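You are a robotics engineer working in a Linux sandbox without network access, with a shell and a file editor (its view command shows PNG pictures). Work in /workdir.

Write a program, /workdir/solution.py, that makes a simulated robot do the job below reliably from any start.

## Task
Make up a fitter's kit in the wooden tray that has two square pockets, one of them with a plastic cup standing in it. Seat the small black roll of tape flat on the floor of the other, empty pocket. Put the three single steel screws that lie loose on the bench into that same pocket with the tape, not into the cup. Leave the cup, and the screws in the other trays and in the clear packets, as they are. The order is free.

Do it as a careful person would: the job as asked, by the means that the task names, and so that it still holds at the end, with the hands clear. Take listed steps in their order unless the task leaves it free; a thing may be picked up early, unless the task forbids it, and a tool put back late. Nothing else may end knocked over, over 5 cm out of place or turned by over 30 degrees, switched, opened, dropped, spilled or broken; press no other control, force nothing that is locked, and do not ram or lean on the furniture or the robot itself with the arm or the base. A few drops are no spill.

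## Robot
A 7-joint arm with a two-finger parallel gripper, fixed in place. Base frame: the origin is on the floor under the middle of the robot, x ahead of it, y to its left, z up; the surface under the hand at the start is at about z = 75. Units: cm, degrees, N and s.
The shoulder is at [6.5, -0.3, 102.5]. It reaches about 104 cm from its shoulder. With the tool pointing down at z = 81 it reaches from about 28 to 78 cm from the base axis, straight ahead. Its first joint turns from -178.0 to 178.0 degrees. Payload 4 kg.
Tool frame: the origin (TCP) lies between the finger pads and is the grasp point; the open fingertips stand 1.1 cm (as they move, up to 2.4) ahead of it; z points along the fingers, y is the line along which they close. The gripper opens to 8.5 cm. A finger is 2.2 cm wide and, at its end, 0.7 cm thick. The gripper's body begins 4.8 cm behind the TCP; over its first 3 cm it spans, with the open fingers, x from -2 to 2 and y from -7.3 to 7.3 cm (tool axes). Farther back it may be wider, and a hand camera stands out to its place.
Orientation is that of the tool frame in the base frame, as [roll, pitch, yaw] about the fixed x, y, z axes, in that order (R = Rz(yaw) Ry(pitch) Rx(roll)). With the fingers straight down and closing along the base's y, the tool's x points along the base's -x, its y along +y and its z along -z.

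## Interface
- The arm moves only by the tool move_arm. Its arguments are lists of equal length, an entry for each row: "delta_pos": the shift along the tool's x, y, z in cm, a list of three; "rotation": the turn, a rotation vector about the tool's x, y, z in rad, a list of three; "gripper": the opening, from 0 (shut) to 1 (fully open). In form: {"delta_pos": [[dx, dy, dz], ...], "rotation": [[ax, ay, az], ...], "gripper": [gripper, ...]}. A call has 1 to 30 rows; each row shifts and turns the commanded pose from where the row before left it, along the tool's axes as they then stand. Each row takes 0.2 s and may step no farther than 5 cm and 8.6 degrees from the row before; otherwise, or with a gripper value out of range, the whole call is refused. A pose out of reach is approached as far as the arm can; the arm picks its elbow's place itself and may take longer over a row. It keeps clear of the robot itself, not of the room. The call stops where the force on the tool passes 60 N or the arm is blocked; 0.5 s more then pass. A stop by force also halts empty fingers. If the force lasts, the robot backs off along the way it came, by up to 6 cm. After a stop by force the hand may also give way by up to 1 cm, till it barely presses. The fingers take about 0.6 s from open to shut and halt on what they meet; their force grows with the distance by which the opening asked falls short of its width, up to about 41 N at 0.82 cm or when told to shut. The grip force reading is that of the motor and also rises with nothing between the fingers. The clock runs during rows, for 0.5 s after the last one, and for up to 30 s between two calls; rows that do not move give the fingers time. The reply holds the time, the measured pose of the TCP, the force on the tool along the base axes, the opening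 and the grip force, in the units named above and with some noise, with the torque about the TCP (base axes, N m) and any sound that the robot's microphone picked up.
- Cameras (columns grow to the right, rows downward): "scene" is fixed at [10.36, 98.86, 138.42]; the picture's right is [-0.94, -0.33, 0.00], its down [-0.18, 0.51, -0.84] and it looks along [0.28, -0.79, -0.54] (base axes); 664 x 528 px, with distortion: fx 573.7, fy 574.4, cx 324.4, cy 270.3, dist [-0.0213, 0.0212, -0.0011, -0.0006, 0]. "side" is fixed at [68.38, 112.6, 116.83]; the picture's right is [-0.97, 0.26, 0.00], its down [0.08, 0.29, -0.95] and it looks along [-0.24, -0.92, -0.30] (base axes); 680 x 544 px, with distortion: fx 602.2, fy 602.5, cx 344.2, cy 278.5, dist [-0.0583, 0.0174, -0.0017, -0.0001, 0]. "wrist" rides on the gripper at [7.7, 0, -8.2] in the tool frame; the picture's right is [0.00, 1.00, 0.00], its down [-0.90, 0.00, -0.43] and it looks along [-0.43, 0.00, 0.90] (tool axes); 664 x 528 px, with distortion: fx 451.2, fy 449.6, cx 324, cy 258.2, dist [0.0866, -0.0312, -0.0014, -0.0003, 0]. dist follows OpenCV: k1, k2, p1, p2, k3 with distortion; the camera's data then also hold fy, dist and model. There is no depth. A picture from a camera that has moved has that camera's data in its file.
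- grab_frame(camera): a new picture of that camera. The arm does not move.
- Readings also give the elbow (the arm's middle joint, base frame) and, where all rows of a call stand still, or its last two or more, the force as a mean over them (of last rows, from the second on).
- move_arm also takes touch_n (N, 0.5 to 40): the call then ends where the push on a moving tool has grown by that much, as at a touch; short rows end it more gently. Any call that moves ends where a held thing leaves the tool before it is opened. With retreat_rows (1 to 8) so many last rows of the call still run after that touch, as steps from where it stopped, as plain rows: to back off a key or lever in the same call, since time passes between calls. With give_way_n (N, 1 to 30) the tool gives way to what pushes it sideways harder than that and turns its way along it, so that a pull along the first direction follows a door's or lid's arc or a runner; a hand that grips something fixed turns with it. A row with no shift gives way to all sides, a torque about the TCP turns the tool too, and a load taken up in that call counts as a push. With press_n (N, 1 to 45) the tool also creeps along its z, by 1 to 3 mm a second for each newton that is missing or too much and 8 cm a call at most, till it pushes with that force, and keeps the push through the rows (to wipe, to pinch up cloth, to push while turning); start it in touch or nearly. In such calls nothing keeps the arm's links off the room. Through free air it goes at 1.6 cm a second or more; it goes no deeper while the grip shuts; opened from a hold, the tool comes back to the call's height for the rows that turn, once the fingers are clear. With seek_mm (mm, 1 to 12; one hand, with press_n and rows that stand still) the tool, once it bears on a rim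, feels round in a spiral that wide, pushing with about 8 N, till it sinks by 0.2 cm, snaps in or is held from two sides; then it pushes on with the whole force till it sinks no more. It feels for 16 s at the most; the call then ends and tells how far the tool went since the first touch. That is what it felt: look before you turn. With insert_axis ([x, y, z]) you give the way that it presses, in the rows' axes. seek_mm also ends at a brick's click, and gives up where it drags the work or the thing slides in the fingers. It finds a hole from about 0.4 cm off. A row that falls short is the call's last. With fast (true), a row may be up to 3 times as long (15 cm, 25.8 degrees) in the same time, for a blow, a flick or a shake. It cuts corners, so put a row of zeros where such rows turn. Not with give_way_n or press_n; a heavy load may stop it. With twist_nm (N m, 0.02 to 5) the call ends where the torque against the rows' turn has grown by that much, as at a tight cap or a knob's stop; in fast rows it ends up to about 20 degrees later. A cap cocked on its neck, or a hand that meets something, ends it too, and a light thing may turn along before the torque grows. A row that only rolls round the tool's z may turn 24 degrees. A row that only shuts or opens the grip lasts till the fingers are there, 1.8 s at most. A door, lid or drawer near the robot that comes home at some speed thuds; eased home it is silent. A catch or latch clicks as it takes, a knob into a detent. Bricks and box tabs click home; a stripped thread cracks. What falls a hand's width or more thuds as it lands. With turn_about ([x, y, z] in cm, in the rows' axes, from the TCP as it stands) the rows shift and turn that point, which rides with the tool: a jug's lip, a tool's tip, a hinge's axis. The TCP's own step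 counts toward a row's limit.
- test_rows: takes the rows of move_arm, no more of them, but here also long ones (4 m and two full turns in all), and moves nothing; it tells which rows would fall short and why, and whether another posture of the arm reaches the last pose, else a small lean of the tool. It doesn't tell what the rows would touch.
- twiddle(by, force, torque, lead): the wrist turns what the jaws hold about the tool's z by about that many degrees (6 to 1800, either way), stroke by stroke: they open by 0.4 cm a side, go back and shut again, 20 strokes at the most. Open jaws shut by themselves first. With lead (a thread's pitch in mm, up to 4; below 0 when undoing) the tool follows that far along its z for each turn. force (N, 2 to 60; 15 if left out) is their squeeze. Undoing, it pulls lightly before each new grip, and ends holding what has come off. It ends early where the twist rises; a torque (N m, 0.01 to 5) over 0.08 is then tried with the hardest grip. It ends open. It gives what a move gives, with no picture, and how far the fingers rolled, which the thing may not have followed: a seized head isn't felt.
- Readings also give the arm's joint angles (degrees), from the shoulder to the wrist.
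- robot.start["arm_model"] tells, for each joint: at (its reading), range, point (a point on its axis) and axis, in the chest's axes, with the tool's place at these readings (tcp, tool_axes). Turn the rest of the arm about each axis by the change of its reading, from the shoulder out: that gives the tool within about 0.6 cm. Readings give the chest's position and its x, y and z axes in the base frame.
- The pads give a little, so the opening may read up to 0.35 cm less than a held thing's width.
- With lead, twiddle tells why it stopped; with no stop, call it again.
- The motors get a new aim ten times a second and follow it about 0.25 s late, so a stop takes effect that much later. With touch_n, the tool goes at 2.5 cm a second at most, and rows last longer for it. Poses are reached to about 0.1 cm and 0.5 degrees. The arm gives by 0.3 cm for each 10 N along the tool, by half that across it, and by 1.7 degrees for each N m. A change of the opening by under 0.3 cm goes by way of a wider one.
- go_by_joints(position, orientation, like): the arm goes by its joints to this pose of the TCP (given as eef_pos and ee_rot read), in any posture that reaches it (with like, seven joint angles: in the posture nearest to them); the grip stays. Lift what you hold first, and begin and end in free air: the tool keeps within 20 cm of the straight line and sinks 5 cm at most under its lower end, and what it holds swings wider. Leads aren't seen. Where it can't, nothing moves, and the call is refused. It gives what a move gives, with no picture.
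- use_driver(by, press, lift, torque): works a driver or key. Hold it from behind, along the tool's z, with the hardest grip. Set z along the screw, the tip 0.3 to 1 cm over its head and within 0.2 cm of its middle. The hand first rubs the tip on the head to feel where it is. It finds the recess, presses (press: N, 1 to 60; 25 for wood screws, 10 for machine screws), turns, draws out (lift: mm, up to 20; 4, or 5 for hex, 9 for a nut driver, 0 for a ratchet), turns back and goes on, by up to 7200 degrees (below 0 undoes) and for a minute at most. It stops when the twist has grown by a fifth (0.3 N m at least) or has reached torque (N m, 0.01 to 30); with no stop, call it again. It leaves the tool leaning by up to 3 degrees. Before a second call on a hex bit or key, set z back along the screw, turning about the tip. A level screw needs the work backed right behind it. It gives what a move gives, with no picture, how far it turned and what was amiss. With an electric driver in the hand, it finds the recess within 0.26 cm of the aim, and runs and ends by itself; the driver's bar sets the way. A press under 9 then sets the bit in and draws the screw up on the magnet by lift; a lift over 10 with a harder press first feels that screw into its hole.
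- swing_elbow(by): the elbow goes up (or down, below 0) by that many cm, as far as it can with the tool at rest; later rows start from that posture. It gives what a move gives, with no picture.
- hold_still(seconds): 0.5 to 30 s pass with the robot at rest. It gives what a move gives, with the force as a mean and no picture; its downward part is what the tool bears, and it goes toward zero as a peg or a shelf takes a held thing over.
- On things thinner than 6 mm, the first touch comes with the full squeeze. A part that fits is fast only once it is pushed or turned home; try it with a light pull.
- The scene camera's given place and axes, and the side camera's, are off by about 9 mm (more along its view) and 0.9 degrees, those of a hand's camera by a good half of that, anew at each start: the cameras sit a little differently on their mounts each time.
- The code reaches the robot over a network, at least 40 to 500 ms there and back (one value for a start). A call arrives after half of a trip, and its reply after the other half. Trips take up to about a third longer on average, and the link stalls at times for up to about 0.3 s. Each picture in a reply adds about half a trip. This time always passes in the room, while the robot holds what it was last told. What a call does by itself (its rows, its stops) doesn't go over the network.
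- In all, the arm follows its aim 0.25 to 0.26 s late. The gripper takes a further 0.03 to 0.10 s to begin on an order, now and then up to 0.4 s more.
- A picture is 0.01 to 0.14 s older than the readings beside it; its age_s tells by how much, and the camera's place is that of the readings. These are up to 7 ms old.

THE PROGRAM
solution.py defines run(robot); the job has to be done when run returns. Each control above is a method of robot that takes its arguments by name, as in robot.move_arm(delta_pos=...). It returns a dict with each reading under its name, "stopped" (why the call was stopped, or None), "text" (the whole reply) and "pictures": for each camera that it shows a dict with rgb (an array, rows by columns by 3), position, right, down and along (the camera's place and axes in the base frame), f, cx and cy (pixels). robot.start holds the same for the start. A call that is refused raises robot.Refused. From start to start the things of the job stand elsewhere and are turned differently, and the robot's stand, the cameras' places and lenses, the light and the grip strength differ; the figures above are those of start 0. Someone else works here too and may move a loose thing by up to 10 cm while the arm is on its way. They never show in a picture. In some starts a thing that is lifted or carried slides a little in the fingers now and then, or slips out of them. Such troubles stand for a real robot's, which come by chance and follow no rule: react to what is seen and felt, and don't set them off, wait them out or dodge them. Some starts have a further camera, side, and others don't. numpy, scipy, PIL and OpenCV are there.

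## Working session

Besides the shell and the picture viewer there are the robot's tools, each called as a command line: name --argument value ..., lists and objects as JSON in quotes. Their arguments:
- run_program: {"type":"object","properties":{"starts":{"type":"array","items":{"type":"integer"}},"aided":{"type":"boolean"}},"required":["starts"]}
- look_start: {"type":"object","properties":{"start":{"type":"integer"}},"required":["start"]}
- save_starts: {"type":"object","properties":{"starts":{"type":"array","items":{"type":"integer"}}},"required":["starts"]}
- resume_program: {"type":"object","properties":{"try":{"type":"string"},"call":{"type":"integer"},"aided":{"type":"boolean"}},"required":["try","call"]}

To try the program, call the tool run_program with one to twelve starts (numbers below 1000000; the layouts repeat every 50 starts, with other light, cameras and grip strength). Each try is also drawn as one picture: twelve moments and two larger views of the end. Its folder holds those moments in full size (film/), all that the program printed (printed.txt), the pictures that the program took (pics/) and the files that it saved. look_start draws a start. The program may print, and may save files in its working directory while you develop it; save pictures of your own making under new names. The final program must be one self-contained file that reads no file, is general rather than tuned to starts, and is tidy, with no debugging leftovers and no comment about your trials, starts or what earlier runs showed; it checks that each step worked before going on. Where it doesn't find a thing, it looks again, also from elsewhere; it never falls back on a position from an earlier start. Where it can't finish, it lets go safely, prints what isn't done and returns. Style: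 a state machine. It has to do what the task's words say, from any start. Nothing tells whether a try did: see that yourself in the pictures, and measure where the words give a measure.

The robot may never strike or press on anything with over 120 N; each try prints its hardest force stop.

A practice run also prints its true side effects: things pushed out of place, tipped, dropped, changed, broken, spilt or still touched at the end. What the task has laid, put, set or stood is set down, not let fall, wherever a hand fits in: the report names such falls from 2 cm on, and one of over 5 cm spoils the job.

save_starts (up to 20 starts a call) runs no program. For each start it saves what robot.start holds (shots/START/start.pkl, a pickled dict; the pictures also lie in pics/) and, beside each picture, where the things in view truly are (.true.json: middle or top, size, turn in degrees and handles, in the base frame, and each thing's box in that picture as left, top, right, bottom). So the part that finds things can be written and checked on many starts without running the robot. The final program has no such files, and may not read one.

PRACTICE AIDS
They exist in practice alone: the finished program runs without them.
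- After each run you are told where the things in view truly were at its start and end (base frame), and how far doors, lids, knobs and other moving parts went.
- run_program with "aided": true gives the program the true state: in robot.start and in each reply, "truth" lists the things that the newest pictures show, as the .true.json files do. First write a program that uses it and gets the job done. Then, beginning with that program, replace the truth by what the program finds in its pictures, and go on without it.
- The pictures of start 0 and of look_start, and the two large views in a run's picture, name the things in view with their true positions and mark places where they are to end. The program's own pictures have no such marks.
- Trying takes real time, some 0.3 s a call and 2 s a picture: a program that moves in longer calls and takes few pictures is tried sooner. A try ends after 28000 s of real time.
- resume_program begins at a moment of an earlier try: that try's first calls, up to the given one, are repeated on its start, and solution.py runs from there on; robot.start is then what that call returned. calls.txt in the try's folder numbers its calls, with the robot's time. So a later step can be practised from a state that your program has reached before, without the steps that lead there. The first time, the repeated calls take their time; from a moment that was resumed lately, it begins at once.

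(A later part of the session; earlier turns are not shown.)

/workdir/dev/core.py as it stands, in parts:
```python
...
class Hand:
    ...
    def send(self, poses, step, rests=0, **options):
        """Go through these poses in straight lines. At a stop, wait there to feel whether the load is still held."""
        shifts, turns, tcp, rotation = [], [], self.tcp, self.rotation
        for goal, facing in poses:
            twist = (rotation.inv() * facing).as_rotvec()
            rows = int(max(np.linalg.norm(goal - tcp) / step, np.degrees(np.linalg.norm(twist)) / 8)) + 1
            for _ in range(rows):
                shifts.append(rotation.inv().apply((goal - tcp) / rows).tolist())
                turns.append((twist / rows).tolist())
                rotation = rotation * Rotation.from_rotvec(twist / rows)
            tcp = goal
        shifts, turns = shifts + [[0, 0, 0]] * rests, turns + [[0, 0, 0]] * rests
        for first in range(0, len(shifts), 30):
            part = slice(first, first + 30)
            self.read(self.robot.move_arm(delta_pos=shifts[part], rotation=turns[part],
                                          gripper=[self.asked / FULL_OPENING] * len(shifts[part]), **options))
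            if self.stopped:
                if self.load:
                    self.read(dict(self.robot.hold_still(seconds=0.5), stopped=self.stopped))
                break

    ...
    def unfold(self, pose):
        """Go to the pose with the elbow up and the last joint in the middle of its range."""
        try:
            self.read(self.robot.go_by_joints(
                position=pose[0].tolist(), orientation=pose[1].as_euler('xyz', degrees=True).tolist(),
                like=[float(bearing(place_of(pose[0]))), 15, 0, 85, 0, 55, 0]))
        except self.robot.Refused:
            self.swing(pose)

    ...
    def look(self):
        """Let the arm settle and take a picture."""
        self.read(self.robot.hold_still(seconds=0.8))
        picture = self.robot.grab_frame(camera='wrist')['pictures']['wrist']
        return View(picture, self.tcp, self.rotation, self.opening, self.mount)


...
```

run_program --starts '[20,21,22,23,24,25,26,27,28,29,30,31]'

```text
start 20: the program ran to its end; ended at 213 s after 112 calls; force stops 0; side effects: none; picture: runs/028_start20/film.png
truly, at the start (base frame, cm): black insulating tape middle [31.2, 34.5, 75.9], turned -174.0 degrees; screw middle [35.6, 59.2, 75.2], turned 82.0 degrees; screw middle [33.5, 47.0, 75.2], turned -17.0 degrees; screw middle [30.3, 45.6, 75.2], turned 137.0 degrees; earbud case lid middle [39.9, 13.2, 77.4], turned to -0.0 degrees (shut 0.0, open 100.0); black phone middle [49.9, 10.1, 75.9], turned -71.0 degrees; earbud case middle [39.9, 13.3, 76.0], turned -42.0 degrees; jute sacking middle [52.4, -9.4, 76.0], its own corners [[32.2, 13.5, 75.3], [41.9, -39.6, 75.2], [74.9, -33.6, 75.4], [64.6, 17.3, 75.4]], 70% lying open; small oil bottle middle [60.3, 14.6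, 76.5], turned 111.0 degrees; green bottle cap middle [49.1, 21.2, 76.2], turned -90.0 degrees; fennel sachet middle [50.5, 21.1, 75.4], its own corners [[46.4, 24.6, 75.4], [46.4, 17.6, 75.4], [54.5, 17.6, 75.4], [54.5, 24.6, 75.4]], 100% lying open; oil bottle cap middle [62.4, 15.5, 76.6], turned 111.0 degrees; blanking plate middle [50.6, 25.0, 76.5], turned -180.0 degrees; blanking plate middle [45.4, 27.4, 76.8], turned 180.0 degrees; blanking plate middle [51.8, 28.5, 78.2], turned -97.0 degrees; pink string middle [62.2, 19.1, 75.4]
truly, at the end (base frame, cm): black insulating tape middle [80.0, 12.7, 76.6], turned 144.0 degrees; divided wooden tray near part top [81.5, 12.9, 75.7], turned 11.0 degrees; screw middle [84.3, 13.5, 75.9], turned 100.0 degrees; screw middle [83.0, 13.3, 75.9], turned -88.0 degrees; screw middle [83.7, 13.3, 75.9], turned 96.0 degrees; divided wooden tray middle [85.7, 13.7, 77.9], turned 11.0 degrees; plastic cup middle [90.4, 14.5, 79.5], turned -91.0 degrees; screw tray middle [79.8, 27.7, 77.9], turned -29.0 degrees; oil bottle cap middle [62.4, 15.5, 76.6], turned 111.0 degrees; clear wrapper middle [66.0, 24.4, 75.6], its own corners [[62.2, 24.5, 75.6], [66.6, 20.7, 76.4], [69.8, 24.1, 75.3], [65.3, 28.0, 76.2]], 100% lying open; blanking plate middle [98.3, 17.4, 76.5], turned 32.0 degrees; pink string middle [62.2, 19.1, 75.4]; small oil bottle middle [60.3, 14.6, 76.5], turned 111.0 degrees; blanking plate middle [100.5, 10.8, 76.1], turned 149.0 degrees; blanking plate middle [100.4, 15.3, 75.5], turned 8.0 degrees; piano switch rocker middle [72.5, 34.2, 76.6], turned to -0.0 degrees (shut 0.0, open 10.0)
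truly, parts that move: earbud case lid turns from 0 (shut) to 100 (open) degrees: -0 at the start, -0 to -0 on the way, -0 at the end; piano switch rocker turns from 0 (shut) to 10 (open) degrees: 0 at the start, 0 to 0 on the way, 0 at the end; piano switch rocker turns from 0 (shut) to 10 (open) degrees: 0 at the start, 0 to 0 on the way, 0 at the end; piano switch rocker turns from 0 (shut) to 10 (open) degrees: -0 at the start, -0 to -0 on the way, -0 at the end

start 21: the program ran to its end; ended at 200 s after 111 calls; force stops 0; side effects: none; picture: runs/028_start21/film.png
truly, at the start (base frame, cm): black insulating tape middle [25.6, 41.4, 75.9], turned 12.0 degrees; divided wooden tray near part top [81.5, 12.7, 75.7], turned 11.0 degrees; screw middle [43.5, 48.1, 75.2], turned 89.0 degrees; screw middle [46.4, 48.8, 75.2], turned 110.0 degrees; screw middle [40.3, 33.6, 75.2], turned -1.0 degrees; small oil bottle middle [60.3, 14.6, 76.5], turned 111.0 degrees; black phone middle [49.9, 10.1, 75.9], turned -71.0 degrees; green bottle cap middle [49.1, 21.2, 76.2], turned -90.0 degrees; oil bottle cap middle [62.4, 15.5, 76.6], turned 111.0 degrees; earbud case lid middle [39.9, 13.2, 77.4], turned to -0.0 degrees (shut 0.0, open 100.0); blanking plate middle [51.8, 28.5, 78.2], turned -97.0 degrees; blanking plate middle [57.6, 26.1, 77.4], turned 152.0 degrees; fennel sachet middle [50.5, 21.1, 75.4], its own corners [[46.4, 24.6, 75.4], [46.4, 17.6, 75.4], [54.5, 17.6, 75.4], [54.5, 24.6, 75.4]], 100% lying open; blanking plate middle [50.6, 25.0, 76.5], turned -180.0 degrees; pink string middle [62.2, 19.1, 75.4]; earbud case middle [39.9, 13.3, 76.0], turned -42.0 degrees
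truly, at the end (base frame, cm): black insulating tape middle [80.0, 11.9, 76.6], turned -39.0 degrees; divided wooden tray near part top [81.4, 12.3, 75.7], turned 12.0 degrees; screw middle [84.5, 12.9, 75.9], turned 97.0 degrees; screw middle [84.1, 12.7, 75.9], turned 109.0 degrees; screw middle [83.6, 12.7, 75.9], turned -68.0 degrees; divided wooden tray middle [85.6, 13.2, 77.9], turned 12.0 degrees; plastic cup middle [90.3, 14.3, 79.5], turned -89.0 degrees; screw tray middle [79.8, 27.7, 77.9], turned -29.0 degrees; oil bottle cap middle [62.4, 15.5, 76.6], turned 111.0 degrees; clear wrapper middle [66.0, 24.4, 75.6], its own corners [[62.2, 24.5, 75.6], [66.6, 20.7, 76.4], [69.8, 24.1, 75.3], [65.3, 28.0, 76.2]], 100% lying open; blanking plate middle [98.3, 17.4, 76.5], turned 32.0 degrees; small oil bottle middle [60.3, 14.6, 76.5], turned 111.0 degrees; pink string middle [62.2, 19.1, 75.4]; blanking plate middle [100.5, 10.8, 76.1], turned 149.0 degrees; blanking plate middle [100.4, 15.3, 75.5], turned 8.0 degrees; blanking plate middle [102.4, 13.2, 76.5], turned -32.0 degrees
truly, parts that move: earbud case lid turns from 0 (shut) to 100 (open) degrees: -0 at the start, -0 to -0 on the way, -0 at the end; piano switch rocker turns from 0 (shut) to 10 (open) degrees: 0 at the start, 0 to 0 on the way, 0 at the end; piano switch rocker turns from 0 (shut) to 10 (open) degrees: 0 at the start, 0 to 0 on the way, 0 at the end; piano switch rocker turns from 0 (shut) to 10 (open) degrees: 0 at the start, 0 to 0 on the way, -0 at the end

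start 22: the program ran to its end; ended at 253 s after 112 calls; force stops 0; side effects: none; picture: runs/028_start22/film.png
truly, at the start (base frame, cm): black insulating tape middle [41.3, 52.5, 75.9], turned -177.0 degrees; screw middle [29.7, 63.5, 75.2], turned -63.0 degrees; screw middle [38.7, 59.5, 75.2], turned -75.0 degrees; screw middle [33.3, 35.4, 75.2], turned 87.0 degrees; spare phone middle [31.4, 23.2, 75.5], turned -82.0 degrees
truly, at the end (base frame, cm): black insulating tape middle [80.1, 12.4, 76.6], turned 145.0 degrees; divided wooden tray near part top [81.5, 12.6, 75.7], turned 11.0 degrees; screw middle [83.9, 13.1, 76.3], turned -77.0 degrees; screw middle [84.4, 13.3, 75.9], turned -80.0 degrees; screw middle [83.9, 13.1, 75.9], turned 97.0 degrees; divided wooden tray middle [85.8, 13.5, 77.9], turned 11.0 degrees; plastic cup middle [90.4, 14.4, 79.5], turned -90.0 degrees; screw tray middle [79.8, 27.7, 77.9], turned -29.0 degrees; oil bottle cap middle [62.4, 15.5, 76.6], turned 111.0 degrees; clear wrapper middle [66.0, 24.4, 75.6], its own corners [[62.2, 24.5, 75.6], [66.6, 20.7, 76.4], [69.8, 24.1, 75.3], [65.3, 28.0, 76.2]], 100% lying open; blanking plate middle [98.3, 17.4, 76.5], turned 32.0 degrees; small oil bottle middle [60.3, 14.6, 76.5], turned 111.0 degrees; pink string middle [62.2, 19.1, 75.4]; blanking plate middle [100.5, 10.8, 76.1], turned 149.0 degrees; blanking plate middle [100.4, 15.3, 75.5], turned 8.0 degrees; blanking plate middle [102.4, 13.2, 76.5], turned -32.0 degrees
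truly, parts that move: piano switch rocker turns from 0 (shut) to 10 (open) degrees: 0 at the start, 0 to 0 on the way, 0 at the end; piano switch rocker turns from 0 (shut) to 10 (open) degrees: 0 at the start, 0 to 0 on the way, 0 at the end; earbud case lid turns from 0 (shut) to 100 (open) degrees: -0 at the start, -0 to -0 on the way, -0 at the end; piano switch rocker turns from 0 (shut) to 10 (open) degrees: -0 at the start, -0 to -0 on the way, 0 at the end

start 23: the program ran to its end; ended at 267 s after 132 calls; force stops 0; side effects: none; picture: runs/028_start23/film.png
truly, at the start (base frame, cm): black insulating tape middle [24.5, 53.0, 75.9], turned -73.0 degrees; screw middle [35.1, 70.6, 75.2], turned -179.0 degrees; screw middle [41.5, 50.9, 75.2], turned 19.0 degrees; screw middle [41.4, 48.5, 75.2], turned 160.0 degrees; jute sacking middle [52.4, -4.4, 76.0], its own corners [[32.2, 18.5, 75.3], [41.9, -34.6, 75.2], [74.9, -28.6, 75.4], [64.6, 22.3, 75.4]], 70% lying open; black phone middle [49.9, 15.1, 75.9], turned -71.0 degrees; small oil bottle middle [60.3, 19.6, 76.5], turned 111.0 degrees; earbud case lid middle [39.9, 18.2, 77.4], turned to -0.0 degrees (shut 0.0, open 100.0); oil bottle cap middle [62.4, 20.5, 76.6], turned 111.0 degrees; earbud case middle [39.9, 18.3, 76.0], turned -42.0 degrees; green bottle cap middle [49.1, 26.2, 76.2], turned -90.0 degrees; fennel sachet middle [50.5, 26.1, 75.4], its own corners [[46.4, 29.6, 75.4], [46.4, 22.6, 75.4], [54.5, 22.6, 75.4], [54.5, 29.6, 75.4]], 100% lying open; pink string middle [62.2, 24.1, 75.4]; blanking plate middle [50.6, 30.0, 76.5], turned -180.0 degrees; blanking plate middle [57.6, 31.1, 77.4], turned 152.0 degrees; blanking plate middle [51.8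, 33.5, 78.2], turned -97.0 degrees
truly, at the end (base frame, cm): black insulating tape middle [80.1, 17.2, 76.6], turned -79.0 degrees; divided wooden tray near part top [81.5, 17.6, 75.7], turned 12.0 degrees; screw middle [84.6, 18.1, 75.9], turned 107.0 degrees; screw middle [84.0, 18.2, 75.9], turned -72.0 degrees; screw middle [83.5, 17.9, 75.9], turned 112.0 degrees; divided wooden tray middle [85.8, 18.5, 77.9], turned 12.0 degrees; plastic cup middle [90.4, 19.4, 79.5], turned -89.0 degrees; screw tray middle [79.8, 32.7, 77.9], turned -29.0 degrees; oil bottle cap middle [62.4, 20.5, 76.6], turned 111.0 degrees; clear wrapper middle [66.0, 29.4, 75.6], its own corners [[62.2, 29.5, 75.6], [66.6, 25.7, 76.4], [69.8, 29.1, 75.3], [65.3, 33.0, 76.2]], 100% lying open; small oil bottle middle [60.3, 19.6, 76.5], turned 111.0 degrees; blanking plate middle [98.3, 22.4, 76.5], turned 32.0 degrees; pink string middle [62.2, 24.1, 75.4]; blanking plate middle [100.5, 15.8, 76.1], turned 149.0 degrees; blanking plate middle [100.4, 20.3, 75.5], turned 8.0 degrees; blanking plate middle [102.4, 18.2, 76.5], turned -32.0 degrees
truly, parts that move: earbud case lid turns from 0 (shut) to 100 (open) degrees: -0 at the start, -0 to -0 on the way, -0 at the end; piano switch rocker turns from 0 (shut) to 10 (open) degrees: 0 at the start, 0 to 0 on the way, 0 at the end; piano switch rocker turns from 0 (shut) to 10 (open) degrees: 0 at the start, 0 to 0 on the way, 0 at the end; piano switch rocker turns from 0 (shut) to 10 (open) degrees: 0 at the start, 0 to 0 on the way, 0 at the end; piano switch rocker turns from 0 (shut) to 10 (open) degrees: 0 at the start, 0 to 0 on the way, 0 at the end

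start 24: the program ran to its end; ended at 272 s after 134 calls; force stops 0; side effects: none; picture: runs/028_start24/film.png
truly, at the start (base frame, cm): black insulating tape middle [36.5, 30.7, 75.9], turned 35.0 degrees; screw middle [44.2, 55.6, 75.2], turned -110.0 degrees; screw middle [27.6, 29.0, 75.2], turned -152.0 degrees; screw middle [28.3, 37.9, 75.2], turned -23.0 degrees; spare phone middle [31.4, 18.2, 75.5], turned -82.0 degrees
truly, at the end (base frame, cm): black insulating tape middle [80.3, 7.3, 76.6], turned 2.0 degrees; divided wooden tray near part top [81.5, 7.6, 75.7], turned 12.0 degrees; screw middle [83.6, 8.1, 75.9], turned -87.0 degrees; screw middle [84.6, 8.2, 75.9], turned 107.0 degrees; screw middle [84.1, 8.1, 75.9], turned -75.0 degrees; divided wooden tray middle [85.8, 8.5, 77.9], turned 12.0 degrees; plastic cup middle [90.4, 9.4, 79.5], turned -90.0 degrees; screw tray middle [79.8, 22.7, 77.9], turned -29.0 degrees; oil bottle cap middle [62.4, 10.5, 76.6], turned 111.0 degrees; clear wrapper middle [66.0, 19.4, 75.6], its own corners [[62.2, 19.5, 75.6], [66.6, 15.7, 76.4], [69.8, 19.1, 75.3], [65.3, 23.0, 76.2]], 100% lying open; small oil bottle middle [60.3, 9.6, 76.5], turned 111.0 degrees; blanking plate middle [98.3, 12.4, 76.5], turned 32.0 degrees; pink string middle [62.2, 14.1, 75.4]; blanking plate middle [100.5, 5.8, 76.1], turned 149.0 degrees; blanking plate middle [100.4, 10.3, 75.5], turned 8.0 degrees; piano switch rocker middle [72.5, 29.2, 76.6], turned to -0.0 degrees (shut 0.0, open 10.0)
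truly, parts that move: piano switch rocker turns from 0 (shut) to 10 (open) degrees: 0 at the start, 0 to 0 on the way, 0 at the end; piano switch rocker turns from 0 (shut) to 10 (open) degrees: 0 at the start, 0 to 0 on the way, 0 at the end; earbud case lid turns from 0 (shut) to 100 (open) degrees: -0 at the start, -0 to -0 on the way, -0 at the end; piano switch rocker turns from 0 (shut) to 10 (open) degrees: -0 at the start, -0 to -0 on the way, -0 at the end; piano switch rocker turns from 0 (shut) to 10 (open) degrees: -0 at the start, -0 to -0 on the way, -0 at the end

start 25: the program ran to its end; ended at 303 s after 132 calls; force stops 0; side effects: none; picture: runs/028_start25/film.png
truly, at the start (base frame, cm): black insulating tape middle [29.9, 47.1, 75.9], turned 14.0 degrees; divided wooden tray near part top [81.5, 17.7, 75.7], turned 11.0 degrees; screw middle [39.5, 71.0, 75.2], turned 52.0 degrees; screw middle [31.3, 72.3, 75.2], turned 116.0 degrees; screw middle [28.6, 35.4, 75.2], turned 26.0 degrees; spare phone middle [31.4, 28.2, 75.5], turned -82.0 degrees
truly, at the end (base frame, cm): black insulating tape middle [80.1, 17.3, 76.6], turned -36.0 degrees; divided wooden tray near part top [81.4, 17.6, 75.7], turned 11.0 degrees; screw middle [83.9, 18.2, 75.9], turned -72.0 degrees; screw middle [84.7, 18.2, 75.9], turned 105.0 degrees; screw middle [83.4, 18.1, 75.9], turned -79.0 degrees; divided wooden tray middle [85.7, 18.5, 77.9], turned 11.0 degrees; plastic cup middle [90.3, 19.4, 79.5], turned -90.0 degrees; screw tray middle [79.8, 32.7, 77.9], turned -29.0 degrees; oil bottle cap middle [62.4, 20.5, 76.6], turned 111.0 degrees; clear wrapper middle [65.9, 29.4, 75.6], its own corners [[62.2, 29.5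, 75.6], [66.6, 25.7, 76.4], [69.8, 29.1, 75.3], [65.3, 33.1, 76.2]], 100% lying open; blanking plate middle [98.3, 22.4, 76.5], turned 32.0 degrees; small oil bottle middle [60.3, 19.7, 76.5], turned 111.0 degrees; pink string middle [62.2, 24.1, 75.4]; blanking plate middle [100.5, 15.8, 76.1], turned 149.0 degrees; blanking plate middle [100.4, 20.3, 75.5], turned 8.0 degrees; blanking plate middle [102.4, 18.2, 76.5], turned -32.0 degrees
truly, parts that move: piano switch rocker turns from 0 (shut) to 10 (open) degrees: 0 at the start, 0 to 0 on the way, -0 at the end; earbud case lid turns from 0 (shut) to 100 (open) degrees: -0 at the start, -0 to -0 on the way, -0 at the end; piano switch rocker turns from 0 (shut) to 10 (open) degrees: 0 at the start, 0 to 0 on the way, 0 at the end; piano switch rocker turns from 0 (shut) to 10 (open) degrees: 0 at the start, 0 to 0 on the way, 0 at the end; piano switch rocker turns from 0 (shut) to 10 (open) degrees: 0 at the start, 0 to 0 on the way, 0 at the end

start 26: the program ran to its end; ended at 212 s after 111 calls; force stops 0; side effects: none; picture: runs/028_start26/film.png
truly, at the start (base frame, cm): black insulating tape middle [35.9, 55.2, 75.9], turned 135.0 degrees; screw middle [42.9, 50.9, 75.2], turned -161.0 degrees; screw middle [37.4, 34.5, 75.2], turned 57.0 degrees; screw middle [44.7, 39.5, 75.2], turned 145.0 degrees; blanking plate middle [45.4, 22.4, 76.8], turned 180.0 degrees; spare phone middle [31.4, 18.2, 75.5], turned -82.0 degrees; blanking plate middle [51.8, 23.5, 78.2], turned -97.0 degrees; blanking plate middle [50.3, 22.7, 76.6], turned 37.0 degrees; blanking plate middle [50.6, 20.0, 76.5], turned -180.0 degrees; blanking plate middle [54.2, 23.9, 76.4],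 turned -96.0 degrees; green bottle cap middle [49.1, 16.2, 76.2], turned -90.0 degrees; earbud case lid middle [39.9, 8.2, 77.4], turned to -0.0 degrees (shut 0.0, open 100.0); fennel sachet middle [50.5, 16.1, 75.4], its own corners [[46.4, 19.6, 75.4], [46.4, 12.6, 75.4], [54.5, 12.6, 75.4], [54.5, 19.6, 75.4]], 100% lying open; earbud case middle [39.9, 8.4, 76.0], turned -42.0 degrees; blanking plate middle [57.6, 21.1, 77.4], turned 152.0 degrees; socket insert middle [57.1, 22.2, 76.0], turned 7.0 degrees
truly, at the end (base frame, cm): black insulating tape middle [80.0, 7.3, 76.6], turned 83.0 degrees; divided wooden tray near part top [81.4, 7.8, 75.7], turned 11.0 degrees; screw middle [83.2, 8.1, 75.9], turned 118.0 degrees; screw middle [84.2, 8.2, 75.9], turned 97.0 degrees; screw middle [83.6, 8.3, 75.9], turned 104.0 degrees; divided wooden tray middle [85.7, 8.6, 77.9], turned 11.0 degrees; plastic cup middle [90.3, 9.5, 79.5], turned -90.0 degrees; screw tray middle [79.8, 22.7, 77.9], turned -29.0 degrees; oil bottle cap middle [62.4, 10.5, 76.6], turned 111.0 degrees; clear wrapper middle [65.9, 19.4, 75.6], its own corners [[62.2, 19.5, 75.6], [66.6, 15.7, 76.4], [69.8, 19.1, 75.3], [65.3, 23.1, 76.2]], 100% lying open; small oil bottle middle [60.3, 9.7, 76.5], turned 111.0 degrees; pink string middle [62.2, 14.1, 75.4]; blanking plate middle [98.3, 12.4, 76.5], turned 32.0 degrees; blanking plate middle [100.5, 5.8, 76.1], turned 149.0 degrees; blanking plate middle [100.4, 10.3, 75.5], turned 8.0 degrees; piano switch rocker middle [72.5, 29.2, 76.6], turned to -0.0 degrees (shut 0.0, open 10.0)
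truly, parts that move: earbud case lid turns from 0 (shut) to 100 (open) degrees: -0 at the start, -0 to -0 on the way, -0 at the end; piano switch rocker turns from 0 (shut) to 10 (open) degrees: 0 at the start, 0 to 0 on the way, 0 at the end; piano switch rocker turns from 0 (shut) to 10 (open) degrees: 0 at the start, 0 to 0 on the way, 0 at the end; piano switch rocker turns from 0 (shut) to 10 (open) degrees: -0 at the start, -0 to -0 on the way, -0 at the end; piano switch rocker turns from 0 (shut) to 10 (open) degrees: -0 at the start, -0 to -0 on the way, -0 at the end

start 27: the program ran to its end; ended at 259 s after 132 calls; force stops 0; side effects: none; picture: runs/028_start27/film.png
truly, at the start (base frame, cm): black insulating tape middle [27.1, 50.0, 75.9], turned -52.0 degrees; divided wooden tray near part top [81.5, 12.7, 75.7], turned 11.0 degrees; screw middle [30.0, 61.9, 75.2], turned 16.0 degrees; screw middle [30.0, 58.6, 75.2], turned 180.0 degrees; screw middle [36.3, 30.1, 75.2], turned 129.0 degrees; blanking plate middle [51.8, 28.5, 78.2], turned -97.0 degrees; blanking plate middle [45.4, 27.4, 76.8], turned 180.0 degrees; blanking plate middle [50.3, 27.7, 76.6], turned 37.0 degrees; blanking plate middle [50.6, 25.0, 76.5], turned -180.0 degrees; green bottle cap middle [49.1, 21.2, 76.2], turned -90.0 degrees; blanking plate middle [54.2, 28.9, 76.4], turned -97.0 degrees; blanking plate middle [57.6, 26.1, 77.4], turned 152.0 degrees; fennel sachet middle [50.5, 21.1, 75.4], its own corners [[46.4, 24.6, 75.4], [46.4, 17.6, 75.4], [54.5, 17.6, 75.4], [54.5, 24.6, 75.4]], 100% lying open; socket insert middle [57.1, 27.2, 76.0], turned 7.0 degrees; earbud case lid middle [39.9, 13.2, 77.4], turned to -0.0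 degrees (shut 0.0, open 100.0); earbud case middle [39.9, 13.3, 76.0], turned -42.0 degrees
truly, at the end (base frame, cm): black insulating tape middle [79.9, 12.4, 76.6], turned -102.0 degrees; divided wooden tray near part top [81.4, 12.7, 75.7], turned 11.0 degrees; screw middle [84.5, 13.5, 75.9], turned -70.0 degrees; screw middle [83.9, 13.1, 75.9], turned 102.0 degrees; screw middle [83.0, 13.0, 75.9], turned 117.0 degrees; divided wooden tray middle [85.7, 13.5, 77.9], turned 11.0 degrees; plastic cup middle [90.4, 14.5, 79.5], turned -90.0 degrees; screw tray middle [79.8, 27.7, 77.9], turned -29.0 degrees; oil bottle cap middle [62.4, 15.5, 76.6], turned 111.0 degrees; clear wrapper middle [66.0, 24.4, 75.6], its own corners [[62.2, 24.5, 75.6], [66.6, 20.7, 76.4], [69.8, 24.1, 75.3], [65.3, 28.0, 76.2]], 100% lying open; blanking plate middle [98.3, 17.4, 76.5], turned 32.0 degrees; small oil bottle middle [60.3, 14.6, 76.5], turned 111.0 degrees; pink string middle [62.2, 19.1, 75.4]; blanking plate middle [100.5, 10.8, 76.1], turned 149.0 degrees; blanking plate middle [100.4, 15.3, 75.5], turned 8.0 degrees; piano switch rocker middle [72.5, 34.2, 76.6], turned to -0.0 degrees (shut 0.0, open 10.0)
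truly, parts that move: earbud case lid turns from 0 (shut) to 100 (open) degrees: -0 at the start, -0 to -0 on the way, -0 at the end; piano switch rocker turns from 0 (shut) to 10 (open) degrees: 0 at the start, 0 to 0 on the way, -0 at the end

start 28: the program ran to its end; ended at 253 s after 123 calls; force stops 0; side effects: none; picture: runs/028_start28/film.png
truly, at the start (base frame, cm): black insulating tape middle [33.8, 32.8, 75.9], turned 165.0 degrees; divided wooden tray near part top [81.5, 12.7, 75.7], turned 11.0 degrees; screw middle [45.0, 52.0, 75.2], turned -52.0 degrees; screw middle [34.6, 37.5, 75.2], turned 156.0 degrees; screw middle [37.5, 41.9, 75.2], turned 113.0 degrees; earbud case lid middle [39.9, 13.2, 77.4], turned to -0.0 degrees (shut 0.0, open 100.0); black phone middle [49.9, 10.1, 75.9], turned -71.0 degrees; earbud case middle [39.9, 13.3, 76.0], turned -42.0 degrees; green bottle cap middle [49.1, 21.2, 76.2], turned -90.0 degrees; small oil bottle middle [60.3, 14.6, 76.5], turned 111.0 degrees; fennel sachet middle [50.5, 21.1, 75.4], its own corners [[46.4, 24.6, 75.4], [46.4, 17.6, 75.4], [54.5, 17.6, 75.4], [54.5, 24.6, 75.4]], 100% lying open; jute sacking middle [52.4, -9.4, 76.0], its own corners [[32.2, 13.5, 75.3], [41.9, -39.6, 75.2], [74.9, -33.6, 75.4], [64.6, 17.3, 75.4]], 70% lying open; blanking plate middle [50.6, 25.0, 76.5], turned -180.0 degrees; oil bottle cap middle [62.4, 15.5, 76.6], turned 111.0 degrees; blanking plate middle [45.4, 27.4, 76.8], turned 180.0 degrees; blanking plate middle [51.8, 28.5, 78.2], turned -97.0 degrees
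truly, at the end (base frame, cm): black insulating tape middle [80.2, 12.5, 76.6], turned 158.0 degrees; divided wooden tray near part top [81.5, 12.7, 75.7], turned 11.0 degrees; screw middle [84.8, 13.6, 75.9], turned -70.0 degrees; screw middle [83.2, 12.9, 75.9], turned 115.0 degrees; screw middle [84.0, 13.2, 75.9], turned 102.0 degrees; divided wooden tray middle [85.7, 13.6, 77.9], turned 11.0 degrees; plastic cup middle [90.4, 14.5, 79.5], turned -90.0 degrees; screw tray middle [79.8, 27.7, 77.9], turned -29.0 degrees; oil bottle cap middle [62.4, 15.5, 76.6], turned 111.0 degrees; clear wrapper middle [66.0, 24.4, 75.6], its own corners [[62.2, 24.5, 75.6], [66.6, 20.7, 76.4], [69.8, 24.1, 75.3], [65.3, 28.0, 76.2]], 100% lying open; blanking plate middle [98.3, 17.4, 76.5], turned 32.0 degrees; small oil bottle middle [60.3, 14.6, 76.5], turned 111.0 degrees; pink string middle [62.2, 19.1, 75.4]; blanking plate middle [100.5, 10.8, 76.1], turned 149.0 degrees; blanking plate middle [100.4, 15.3, 75.5], turned 8.0 degrees; piano switch rocker middle [72.5, 34.2, 76.6], turned to -0.0 degrees (shut 0.0, open 10.0)
truly, parts that move: earbud case lid turns from 0 (shut) to 100 (open) degrees: -0 at the start, -0 to -0 on the way, -0 at the end; piano switch rocker turns from 0 (shut) to 10 (open) degrees: 0 at the start, 0 to 0 on the way, 0 at the end; piano switch rocker turns from 0 (shut) to 10 (open) degrees: 0 at the start, 0 to 0 on the way, 0 at the end; piano switch rocker turns from 0 (shut) to 10 (open) degrees: 0 at the start, 0 to 0 on the way, -0 at the end

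start 29: the program ran to its end; ended at 251 s after 138 calls; force stops 0; side effects: none; picture: runs/028_start29/film.png
truly, at the start (base frame, cm): black insulating tape middle [38.0, 50.1, 75.9], turned 157.0 degrees; screw middle [30.2, 68.2, 75.2], turned 54.0 degrees; screw middle [43.7, 58.3, 75.2], turned 169.0 degrees; screw middle [35.7, 41.2, 75.2], turned -132.0 degrees; jute sacking middle [57.4, -4.4, 76.0], its own corners [[37.2, 18.5, 75.3], [46.9, -34.6, 75.2], [79.9, -28.6, 75.4], [69.6, 22.3, 75.4]], 70% lying open; earbud case lid middle [44.9, 18.2, 77.4], turned to -0.0 degrees (shut 0.0, open 100.0); black phone middle [54.9, 15.1, 75.9], turned -71.0 degrees; earbud case middle [44.9, 18.3, 76.0], turned -42.0 degrees; small oil bottle middle [65.3, 19.6, 76.5], turned 111.0 degrees; green bottle cap middle [54.1, 26.2, 76.2], turned -90.0 degrees
truly, at the end (base frame, cm): black insulating tape middle [84.8, 17.6, 76.6], turned 164.0 degrees; divided wooden tray near part top [86.2, 17.7, 75.7], turned 11.0 degrees; screw middle [88.4, 18.0, 75.9], turned -65.0 degrees; screw middle [88.1, 17.2, 75.9], turned 133.0 degrees; screw middle [89.0, 18.2, 75.9], turned 100.0 degrees; divided wooden tray middle [90.5, 18.5, 77.9], turned 11.0 degrees; plastic cup middle [95.1, 19.4, 79.5], turned -91.0 degrees; screw tray middle [84.8, 32.7, 77.9], turned -29.0 degrees; oil bottle cap middle [67.4, 20.5, 76.6], turned 111.0 degrees; clear wrapper middle [71.0, 29.4, 75.6], its own corners [[67.2, 29.5, 75.6], [71.6, 25.7, 76.4], [74.8, 29.1, 75.3], [70.3, 33.0, 76.2]], 100% lying open; small oil bottle middle [65.3, 19.6, 76.5], turned 111.0 degrees; pink string middle [67.2, 24.1, 75.4]; blanking plate middle [103.3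, 22.4, 76.5], turned 32.0 degrees; blanking plate middle [105.5, 15.8, 76.1], turned 149.0 degrees; blanking plate middle [105.4, 20.3, 75.5], turned 8.0 degrees; piano switch rocker middle [77.5, 39.2, 76.6], turned to -0.0 degrees (shut 0.0, open 10.0)
truly, parts that move: earbud case lid turns from 0 (shut) to 100 (open) degrees: -0 at the start, -0 to -0 on the way, -0 at the end; piano switch rocker turns from 0 (shut) to 10 (open) degrees: 0 at the start, 0 to 0 on the way, -0 at the end; piano switch rocker turns from 0 (shut) to 10 (open) degrees: 0 at the start, 0 to 0 on the way, 0 at the end; piano switch rocker turns from 0 (shut) to 10 (open) degrees: 0 at the start, 0 to 0 on the way, 0 at the end

start 30: the program ran to its end; ended at 259 s after 139 calls; force stops 0; side effects: none; picture: runs/028_start30/film.png
truly, at the start (base frame, cm): black insulating tape middle [43.7, 42.2, 75.9], turned 74.0 degrees; screw middle [39.1, 51.6, 75.2], turned 95.0 degrees; screw middle [38.4, 72.6, 75.2], turned -162.0 degrees; screw middle [29.3, 49.1, 75.2], turned -107.0 degrees; earbud case lid middle [44.9, 13.2, 77.4], turned to -0.0 degrees (shut 0.0, open 100.0); spare phone middle [36.4, 23.2, 75.5], turned -82.0 degrees; blanking plate middle [50.4, 27.4, 76.8], turned 180.0 degrees; earbud case middle [44.9, 13.3, 76.0], turned -42.0 degrees; green bottle cap middle [54.1, 21.2, 76.2], turned -90.0 degrees; blanking plate middle [56.8, 28.5, 78.2], turned -97.0 degrees; blanking plate middle [55.6, 25.0, 76.5], turned -180.0 degrees; blanking plate middle [55.3, 27.7, 76.6], turned 37.0 degrees; fennel sachet middle [55.5, 21.1, 75.4], its own corners [[51.4, 24.6, 75.4], [51.4, 17.6, 75.4], [59.5, 17.6, 75.4], [59.5, 24.6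, 75.4]], 100% lying open; black phone middle [54.9, 10.1, 75.9], turned -71.0 degrees; blanking plate middle [59.2, 28.9, 76.4], turned -97.0 degrees; blanking plate middle [62.6, 26.1, 77.4], turned 152.0 degrees
truly, at the end (base frame, cm): black insulating tape middle [84.5, 12.2, 76.6], turned 46.0 degrees; divided wooden tray near part top [86.3, 12.5, 75.7], turned 12.0 degrees; screw middle [87.7, 12.6, 75.9], turned 103.0 degrees; screw middle [89.0, 13.0, 75.9], turned 99.0 degrees; screw middle [88.4, 13.0, 75.9], turned -87.0 degrees; divided wooden tray middle [90.5, 13.4, 77.9], turned 12.0 degrees; plastic cup middle [95.2, 14.3, 79.5], turned -89.0 degrees; screw tray middle [84.8, 27.7, 77.9], turned -29.0 degrees; oil bottle cap middle [67.4, 15.5, 76.6], turned 111.0 degrees; clear wrapper middle [71.0, 24.4, 75.6], its own corners [[67.2, 24.5, 75.6], [71.6, 20.7, 76.4], [74.8, 24.1, 75.3], [70.3, 28.0, 76.2]], 100% lying open; small oil bottle middle [65.3, 14.6, 76.5], turned 111.0 degrees; pink string middle [67.2, 19.1, 75.4]; blanking plate middle [103.3, 17.4, 76.5], turned 32.0 degrees; blanking plate middle [105.5, 10.8, 76.1], turned 149.0 degrees; blanking plate middle [105.4, 15.3, 75.5], turned 8.0 degrees; piano switch rocker middle [77.5, 34.2, 76.6], turned to -0.0 degrees (shut 0.0, open 10.0)
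truly, parts that move: earbud case lid turns from 0 (shut) to 100 (open) degrees: -0 at the start, -0 to -0 on the way, -0 at the end; piano switch rocker turns from 0 (shut) to 10 (open) degrees: -0 at the start, -0 to -0 on the way, -0 at the end; piano switch rocker turns from 0 (shut) to 10 (open) degrees: 0 at the start, 0 to 0 on the way, 0 at the end; piano switch rocker turns from 0 (shut) to 10 (open) degrees: 0 at the start, 0 to 0 on the way, 0 at the end

start 31: the program ran to its end; ended at 250 s after 111 calls; force stops 0; side effects: none; picture: runs/028_start31/film.png
truly, at the start (base frame, cm): black insulating tape middle [25.2, 58.2, 75.9], turned -56.0 degrees; screw middle [42.7, 54.7, 75.2], turned -145.0 degrees; screw middle [42.4, 39.4, 75.2], turned -117.0 degrees; screw middle [35.5, 50.7, 75.2], turned -24.0 degrees; blanking plate middle [45.4, 32.4, 76.8], turned 180.0 degrees; blanking plate middle [51.8, 33.5, 78.2], turned -97.0 degrees; spare phone middle [31.4, 28.2, 75.5], turned -82.0 degrees; blanking plate middle [50.3, 32.7, 76.6], turned 37.0 degrees; blanking plate middle [50.6, 30.0, 76.5], turned -180.0 degrees; green bottle cap middle [49.1, 26.2, 76.2], turned -90.0 degrees; blanking plate middle [54.2, 33.9, 76.4], turned -97.0 degrees; earbud case lid middle [39.9, 18.2, 77.4], turned to -0.0 degrees (shut 0.0, open 100.0); fennel sachet middle [50.5, 26.1, 75.4], its own corners [[46.4, 29.6, 75.4], [46.4, 22.6, 75.4], [54.5, 22.6, 75.4], [54.5, 29.6, 75.4]], 100% lying open; earbud case middle [39.9, 18.3, 76.0], turned -42.0 degrees; blanking plate middle [57.6, 31.1, 77.4], turned 152.0 degrees; socket insert middle [57.1, 32.2, 76.0], turned 7.0 degrees
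truly, at the end (base frame, cm): black insulating tape middle [80.0, 17.7, 76.6], turned -117.0 degrees; divided wooden tray near part top [81.4, 17.9, 75.7], turned 10.0 degrees; screw middle [84.0, 18.5, 75.9], turned 100.0 degrees; screw middle [84.5, 18.7, 75.9], turned -78.0 degrees; screw middle [83.5, 18.4, 75.9], turned -79.0 degrees; divided wooden tray middle [85.7, 18.7, 77.9], turned 10.0 degrees; plastic cup middle [90.4, 19.6, 79.5], turned -91.0 degrees; screw tray middle [79.8, 32.7, 77.9], turned -29.0 degrees; oil bottle cap middle [62.4, 20.5, 76.6], turned 111.0 degrees; clear wrapper middle [66.0, 29.4, 75.6], its own corners [[62.2, 29.5, 75.6], [66.6, 25.7, 76.4], [69.8, 29.1, 75.3], [65.3, 33.0, 76.2]], 100% lying open; small oil bottle middle [60.3, 19.6, 76.5], turned 111.0 degrees; blanking plate middle [98.3, 22.4, 76.5], turned 32.0 degrees; pink string middle [62.2, 24.1, 75.4]; blanking plate middle [100.5, 15.8, 76.1], turned 149.0 degrees; blanking plate middle [100.4, 20.3, 75.5], turned 8.0 degrees; blanking plate middle [102.4, 18.2, 76.5], turned -32.0 degrees
truly, parts that move: earbud case lid turns from 0 (shut) to 100 (open) degrees: -0 at the start, -0 to -0 on the way, -0 at the end; piano switch rocker turns from 0 (shut) to 10 (open) degrees: 0 at the start, 0 to 0 on the way, 0 at the end
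```

```bash
cd /workdir && md5sum solution.py dev/core.py runs/028_start20/solution.py; for s in $(seq 20 31); do r=runs/028_start$s; echo "$s printed:[$(cat $r/printed.txt | tr '\n' ' ')] pics $(ls $r/pics | grep -c png) $(awk '{print $4}' $r/calls.txt | sed 's/move_arm/m/;s/hold_still/h/;s/grab_frame/G/;s/go_by_joints/J/' | tr -d '\n' | sed 's/hG/G /g' | cut -d' ' -f8-)"; done; ls runs/028_start23/pics | head -50 | tr '\n' ' '; ls runs/028_start23/film
```

```text
89f7bea1ae38c996922bea71d1a75f3e  solution.py
89f7bea1ae38c996922bea71d1a75f3e  dev/core.py
89f7bea1ae38c996922bea71d1a75f3e  runs/028_start20/solution.py
20 printed:[] pics 22 mG mmmmmmmmG mmhmmmmG mG mmmmmmmmmG mmmmmmG mG mmmmmmmmmG mmmmmmG mG mmmmmmmmmG mmhmmmmG m
21 printed:[] pics 22 mG mmmmmmmmG mmhmmmmG mG mmmmmmmmmG mmmmmmG mG mmmmmmmmmG mmmmmmG mG mmmmmmmmmG mmmmmmG m
22 printed:[] pics 22 mG mmmmmmmmG mmhmmmmG mG mmmmmmmmmG mmhmmmmG mG mmmmmmmmmG mmmmmmG mG mmmmmmmmmG mmmmmmG m
23 printed:[] pics 25 mG mmmmmmmG mG mmmmmmmmG mmhmmmmG mG mmmmmmmG mmmmmmmmmG mmmmmmG mG mmmmmmmmmG mmmmmmG mG mmmmmmmmmG mmmmmmG m
24 printed:[] pics 29 mG mmmmmmmmG mmhmmmmG mG mmmmmmmmmG mmmmmmG mG mmmmmmmmmG mmmmmmG mJmG mG mG mG mG mG mG mG mmmmmmmmmG mmmmmmG m
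25 printed:[] pics 24 mG mmmmmmmmG mmhmmmmG mG mmmmmmmG mmmmmmmmmG mmmhhhmmmG mG mmmmmmmmmG mmmmmmG mG mmmmmmmG mmmmmmmmmG mmmmmmG m
26 printed:[] pics 22 mG mmmmmmmmG mmhmmmmG mG mmmmmmmmmG mmmmmmG mG mmmmmmmmmG mmmmmmG mG mmmmmmmmmG mmmmmmG m
27 printed:[] pics 24 mG mmmmmmmmG mmhmmmmG mG mmmmmmmmmG mmmmmmG mG mmmmmmmmmG mmmmmmG mG mmmmmmmmG mmmmmmmG mmmmmmmmmmmG mmmmmmG m
28 printed:[] pics 24 mG mmmmmmmG mG mmmmmmmmG mmhmmmmG mG mmmmmmmmmG mmmmmmG mG mmmmmmmmmG mmmmmmG mG mmmmmmmmmG mmmmmmG m
29 printed:[] pics 25 mG mmmmmmmG mG mmmmmmmmG mmhmmmmG mG mmmmmmmmmG mmmhhhmmmG mG mmmmmmmmmG mmmmmmG mG mmmmmmmG mmmmmmmmmG mmmhhhmmmG m
30 printed:[] pics 24 mG mmmmmmmmG mmhmmmmG mG mmmmmmmG mmmmmmmG mmmmmmmmmG mmhmhhhmmmG mG mmmmmmmmmG mmmhhhmmmG mG mmmmmmmmmG mmmhhhmmmG m
31 printed:[] pics 22 mG mmmmmmmmG mmhmmmmG mG mmmmmmmmmG mmmmmmG mG mmmmmmmmmG mmmmmmG mG mmmmmmmmmG mmmmmmG m
000_scene.json 000_scene.png 000_side.json 000_side.png 000_wrist.json 000_wrist.png 005_wrist.json 005_wrist.png 009_wrist.json 009_wrist.png 013_wrist.json 013_wrist.png 016_wrist.json 016_wrist.png 020_wrist.json 020_wrist.png 024_wrist.json 024_wrist.png 028_wrist.json 028_wrist.png 032_wrist.json 032_wrist.png 043_wrist.json 043_wrist.png 047_wrist.json 047_wrist.png 060_wrist.json 060_wrist.png 072_wrist.json 072_wrist.png 076_wrist.json 076_wrist.png 087_wrist.json 087_wrist.png 100_wrist.json 100_wrist.png 110_wrist.json 110_wrist.png 113_wrist.json 113_wrist.png 126_wrist.json 126_wrist.png 135_wrist.json 135_wrist.png 138_wrist.json 138_wrist.png 151_wrist.json 151_wrist.png 160_wrist.json 160_wrist.png 00_0s.png
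01_20s.png
02_33s.png
03_62s.png
04_81s.png
05_100s.png
06_111s.png
07_143s.png
08_173s.png
09_207s.png
10_232s.png
11_267s.png
```

View /workdir/runs/028_start29/film.png

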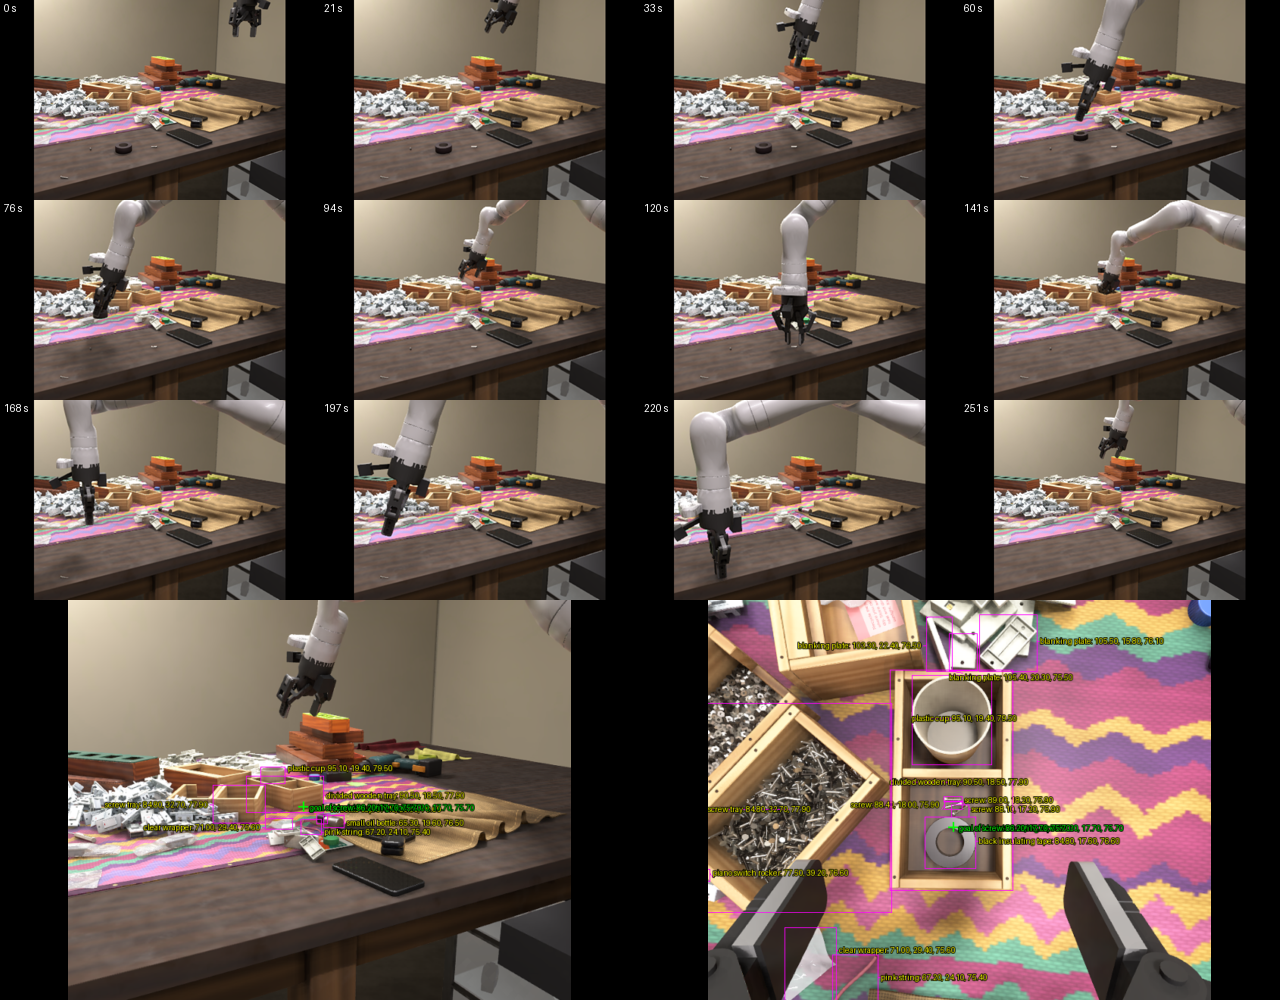

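```bash
cd /workdir; md5sum solution.py dev/core.py; wc -l solution.py; ls runs | tail -15; ls runs/028_start23/pics | head -60; sed -n 1,70p runs/028_start23/calls.txt
```

```text
89f7bea1ae38c996922bea71d1a75f3e  solution.py
89f7bea1ae38c996922bea71d1a75f3e  dev/core.py
922 solution.py
027_start414
027_start416
027_start418
028_start20
028_start21
028_start22
028_start23
028_start24
028_start25
028_start26
028_start27
028_start28
028_start29
028_start30
028_start31
000_scene.json
000_scene.png
000_side.json
000_side.png
000_wrist.json
000_wrist.png
005_wrist.json
005_wrist.png
009_wrist.json
009_wrist.png
013_wrist.json
013_wrist.png
016_wrist.json
016_wrist.png
020_wrist.json
020_wrist.png
024_wrist.json
024_wrist.png
028_wrist.json
028_wrist.png
032_wrist.json
032_wrist.png
043_wrist.json
043_wrist.png
047_wrist.json
047_wrist.png
060_wrist.json
060_wrist.png
072_wrist.json
072_wrist.png
076_wrist.json
076_wrist.png
087_wrist.json
087_wrist.png
100_wrist.json
100_wrist.png
110_wrist.json
110_wrist.png
113_wrist.json
113_wrist.png
126_wrist.json
126_wrist.png
135_wrist.json
135_wrist.png
138_wrist.json
138_wrist.png
151_wrist.json
151_wrist.png
160_wrist.json
160_wrist.png
1 8.2 s go_by_joints
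2 9.2 s move_arm
3 10.8 s hold_still
4 11.1 s grab_frame
5 13.4 s move_arm
6 15.0 s hold_still
7 15.3 s grab_frame
8 18.2 s move_arm
9 19.8 s hold_still
10 20.0 s grab_frame
11 22.8 s move_arm
12 24.4 s hold_still
13 24.7 s grab_frame
14 27.2 s move_arm
15 28.8 s hold_still
16 29.1 s grab_frame
17 32.6 s move_arm
18 34.2 s hold_still
19 34.6 s grab_frame
20 37.6 s move_arm
21 39.2 s hold_still
22 39.5 s grab_frame
23 54.7 s move_arm
24 56.3 s hold_still
25 56.6 s grab_frame
26 58.8 s move_arm
27 62.0 s move_arm
28 63.6 s move_arm
29 65.6 s move_arm
30 68.0 s move_arm
31 69.2 s move_arm
32 70.4 s move_arm
33 72.0 s hold_still
34 72.2 s grab_frame
35 73.7 s move_arm
36 75.2 s hold_still
37 75.5 s grab_frame
38 77.7 s move_arm
39 80.9 s move_arm
40 82.7 s move_arm
41 84.3 s move_arm
42 85.3 s move_arm
43 87.5 s move_arm
44 92.6 s move_arm
45 94.9 s move_arm
46 96.5 s hold_still
47 96.8 s grab_frame
48 99.7 s move_arm
49 102.7 s move_arm
50 104.0 s hold_still
51 105.4 s move_arm
52 107.0 s move_arm
53 108.2 s move_arm
54 109.8 s move_arm
55 111.5 s hold_still
56 111.7 s grab_frame
57 128.1 s move_arm
58 129.7 s hold_still
59 130.0 s grab_frame
60 131.7 s move_arm
61 135.7 s move_arm
62 137.8 s move_arm
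63 141.8 s move_arm
64 143.0 s move_arm
65 144.6 s move_arm
66 146.0 s move_arm
67 147.6 s hold_still
68 147.9 s grab_frame
69 149.9 s move_arm
70 153.1 s move_arm
```

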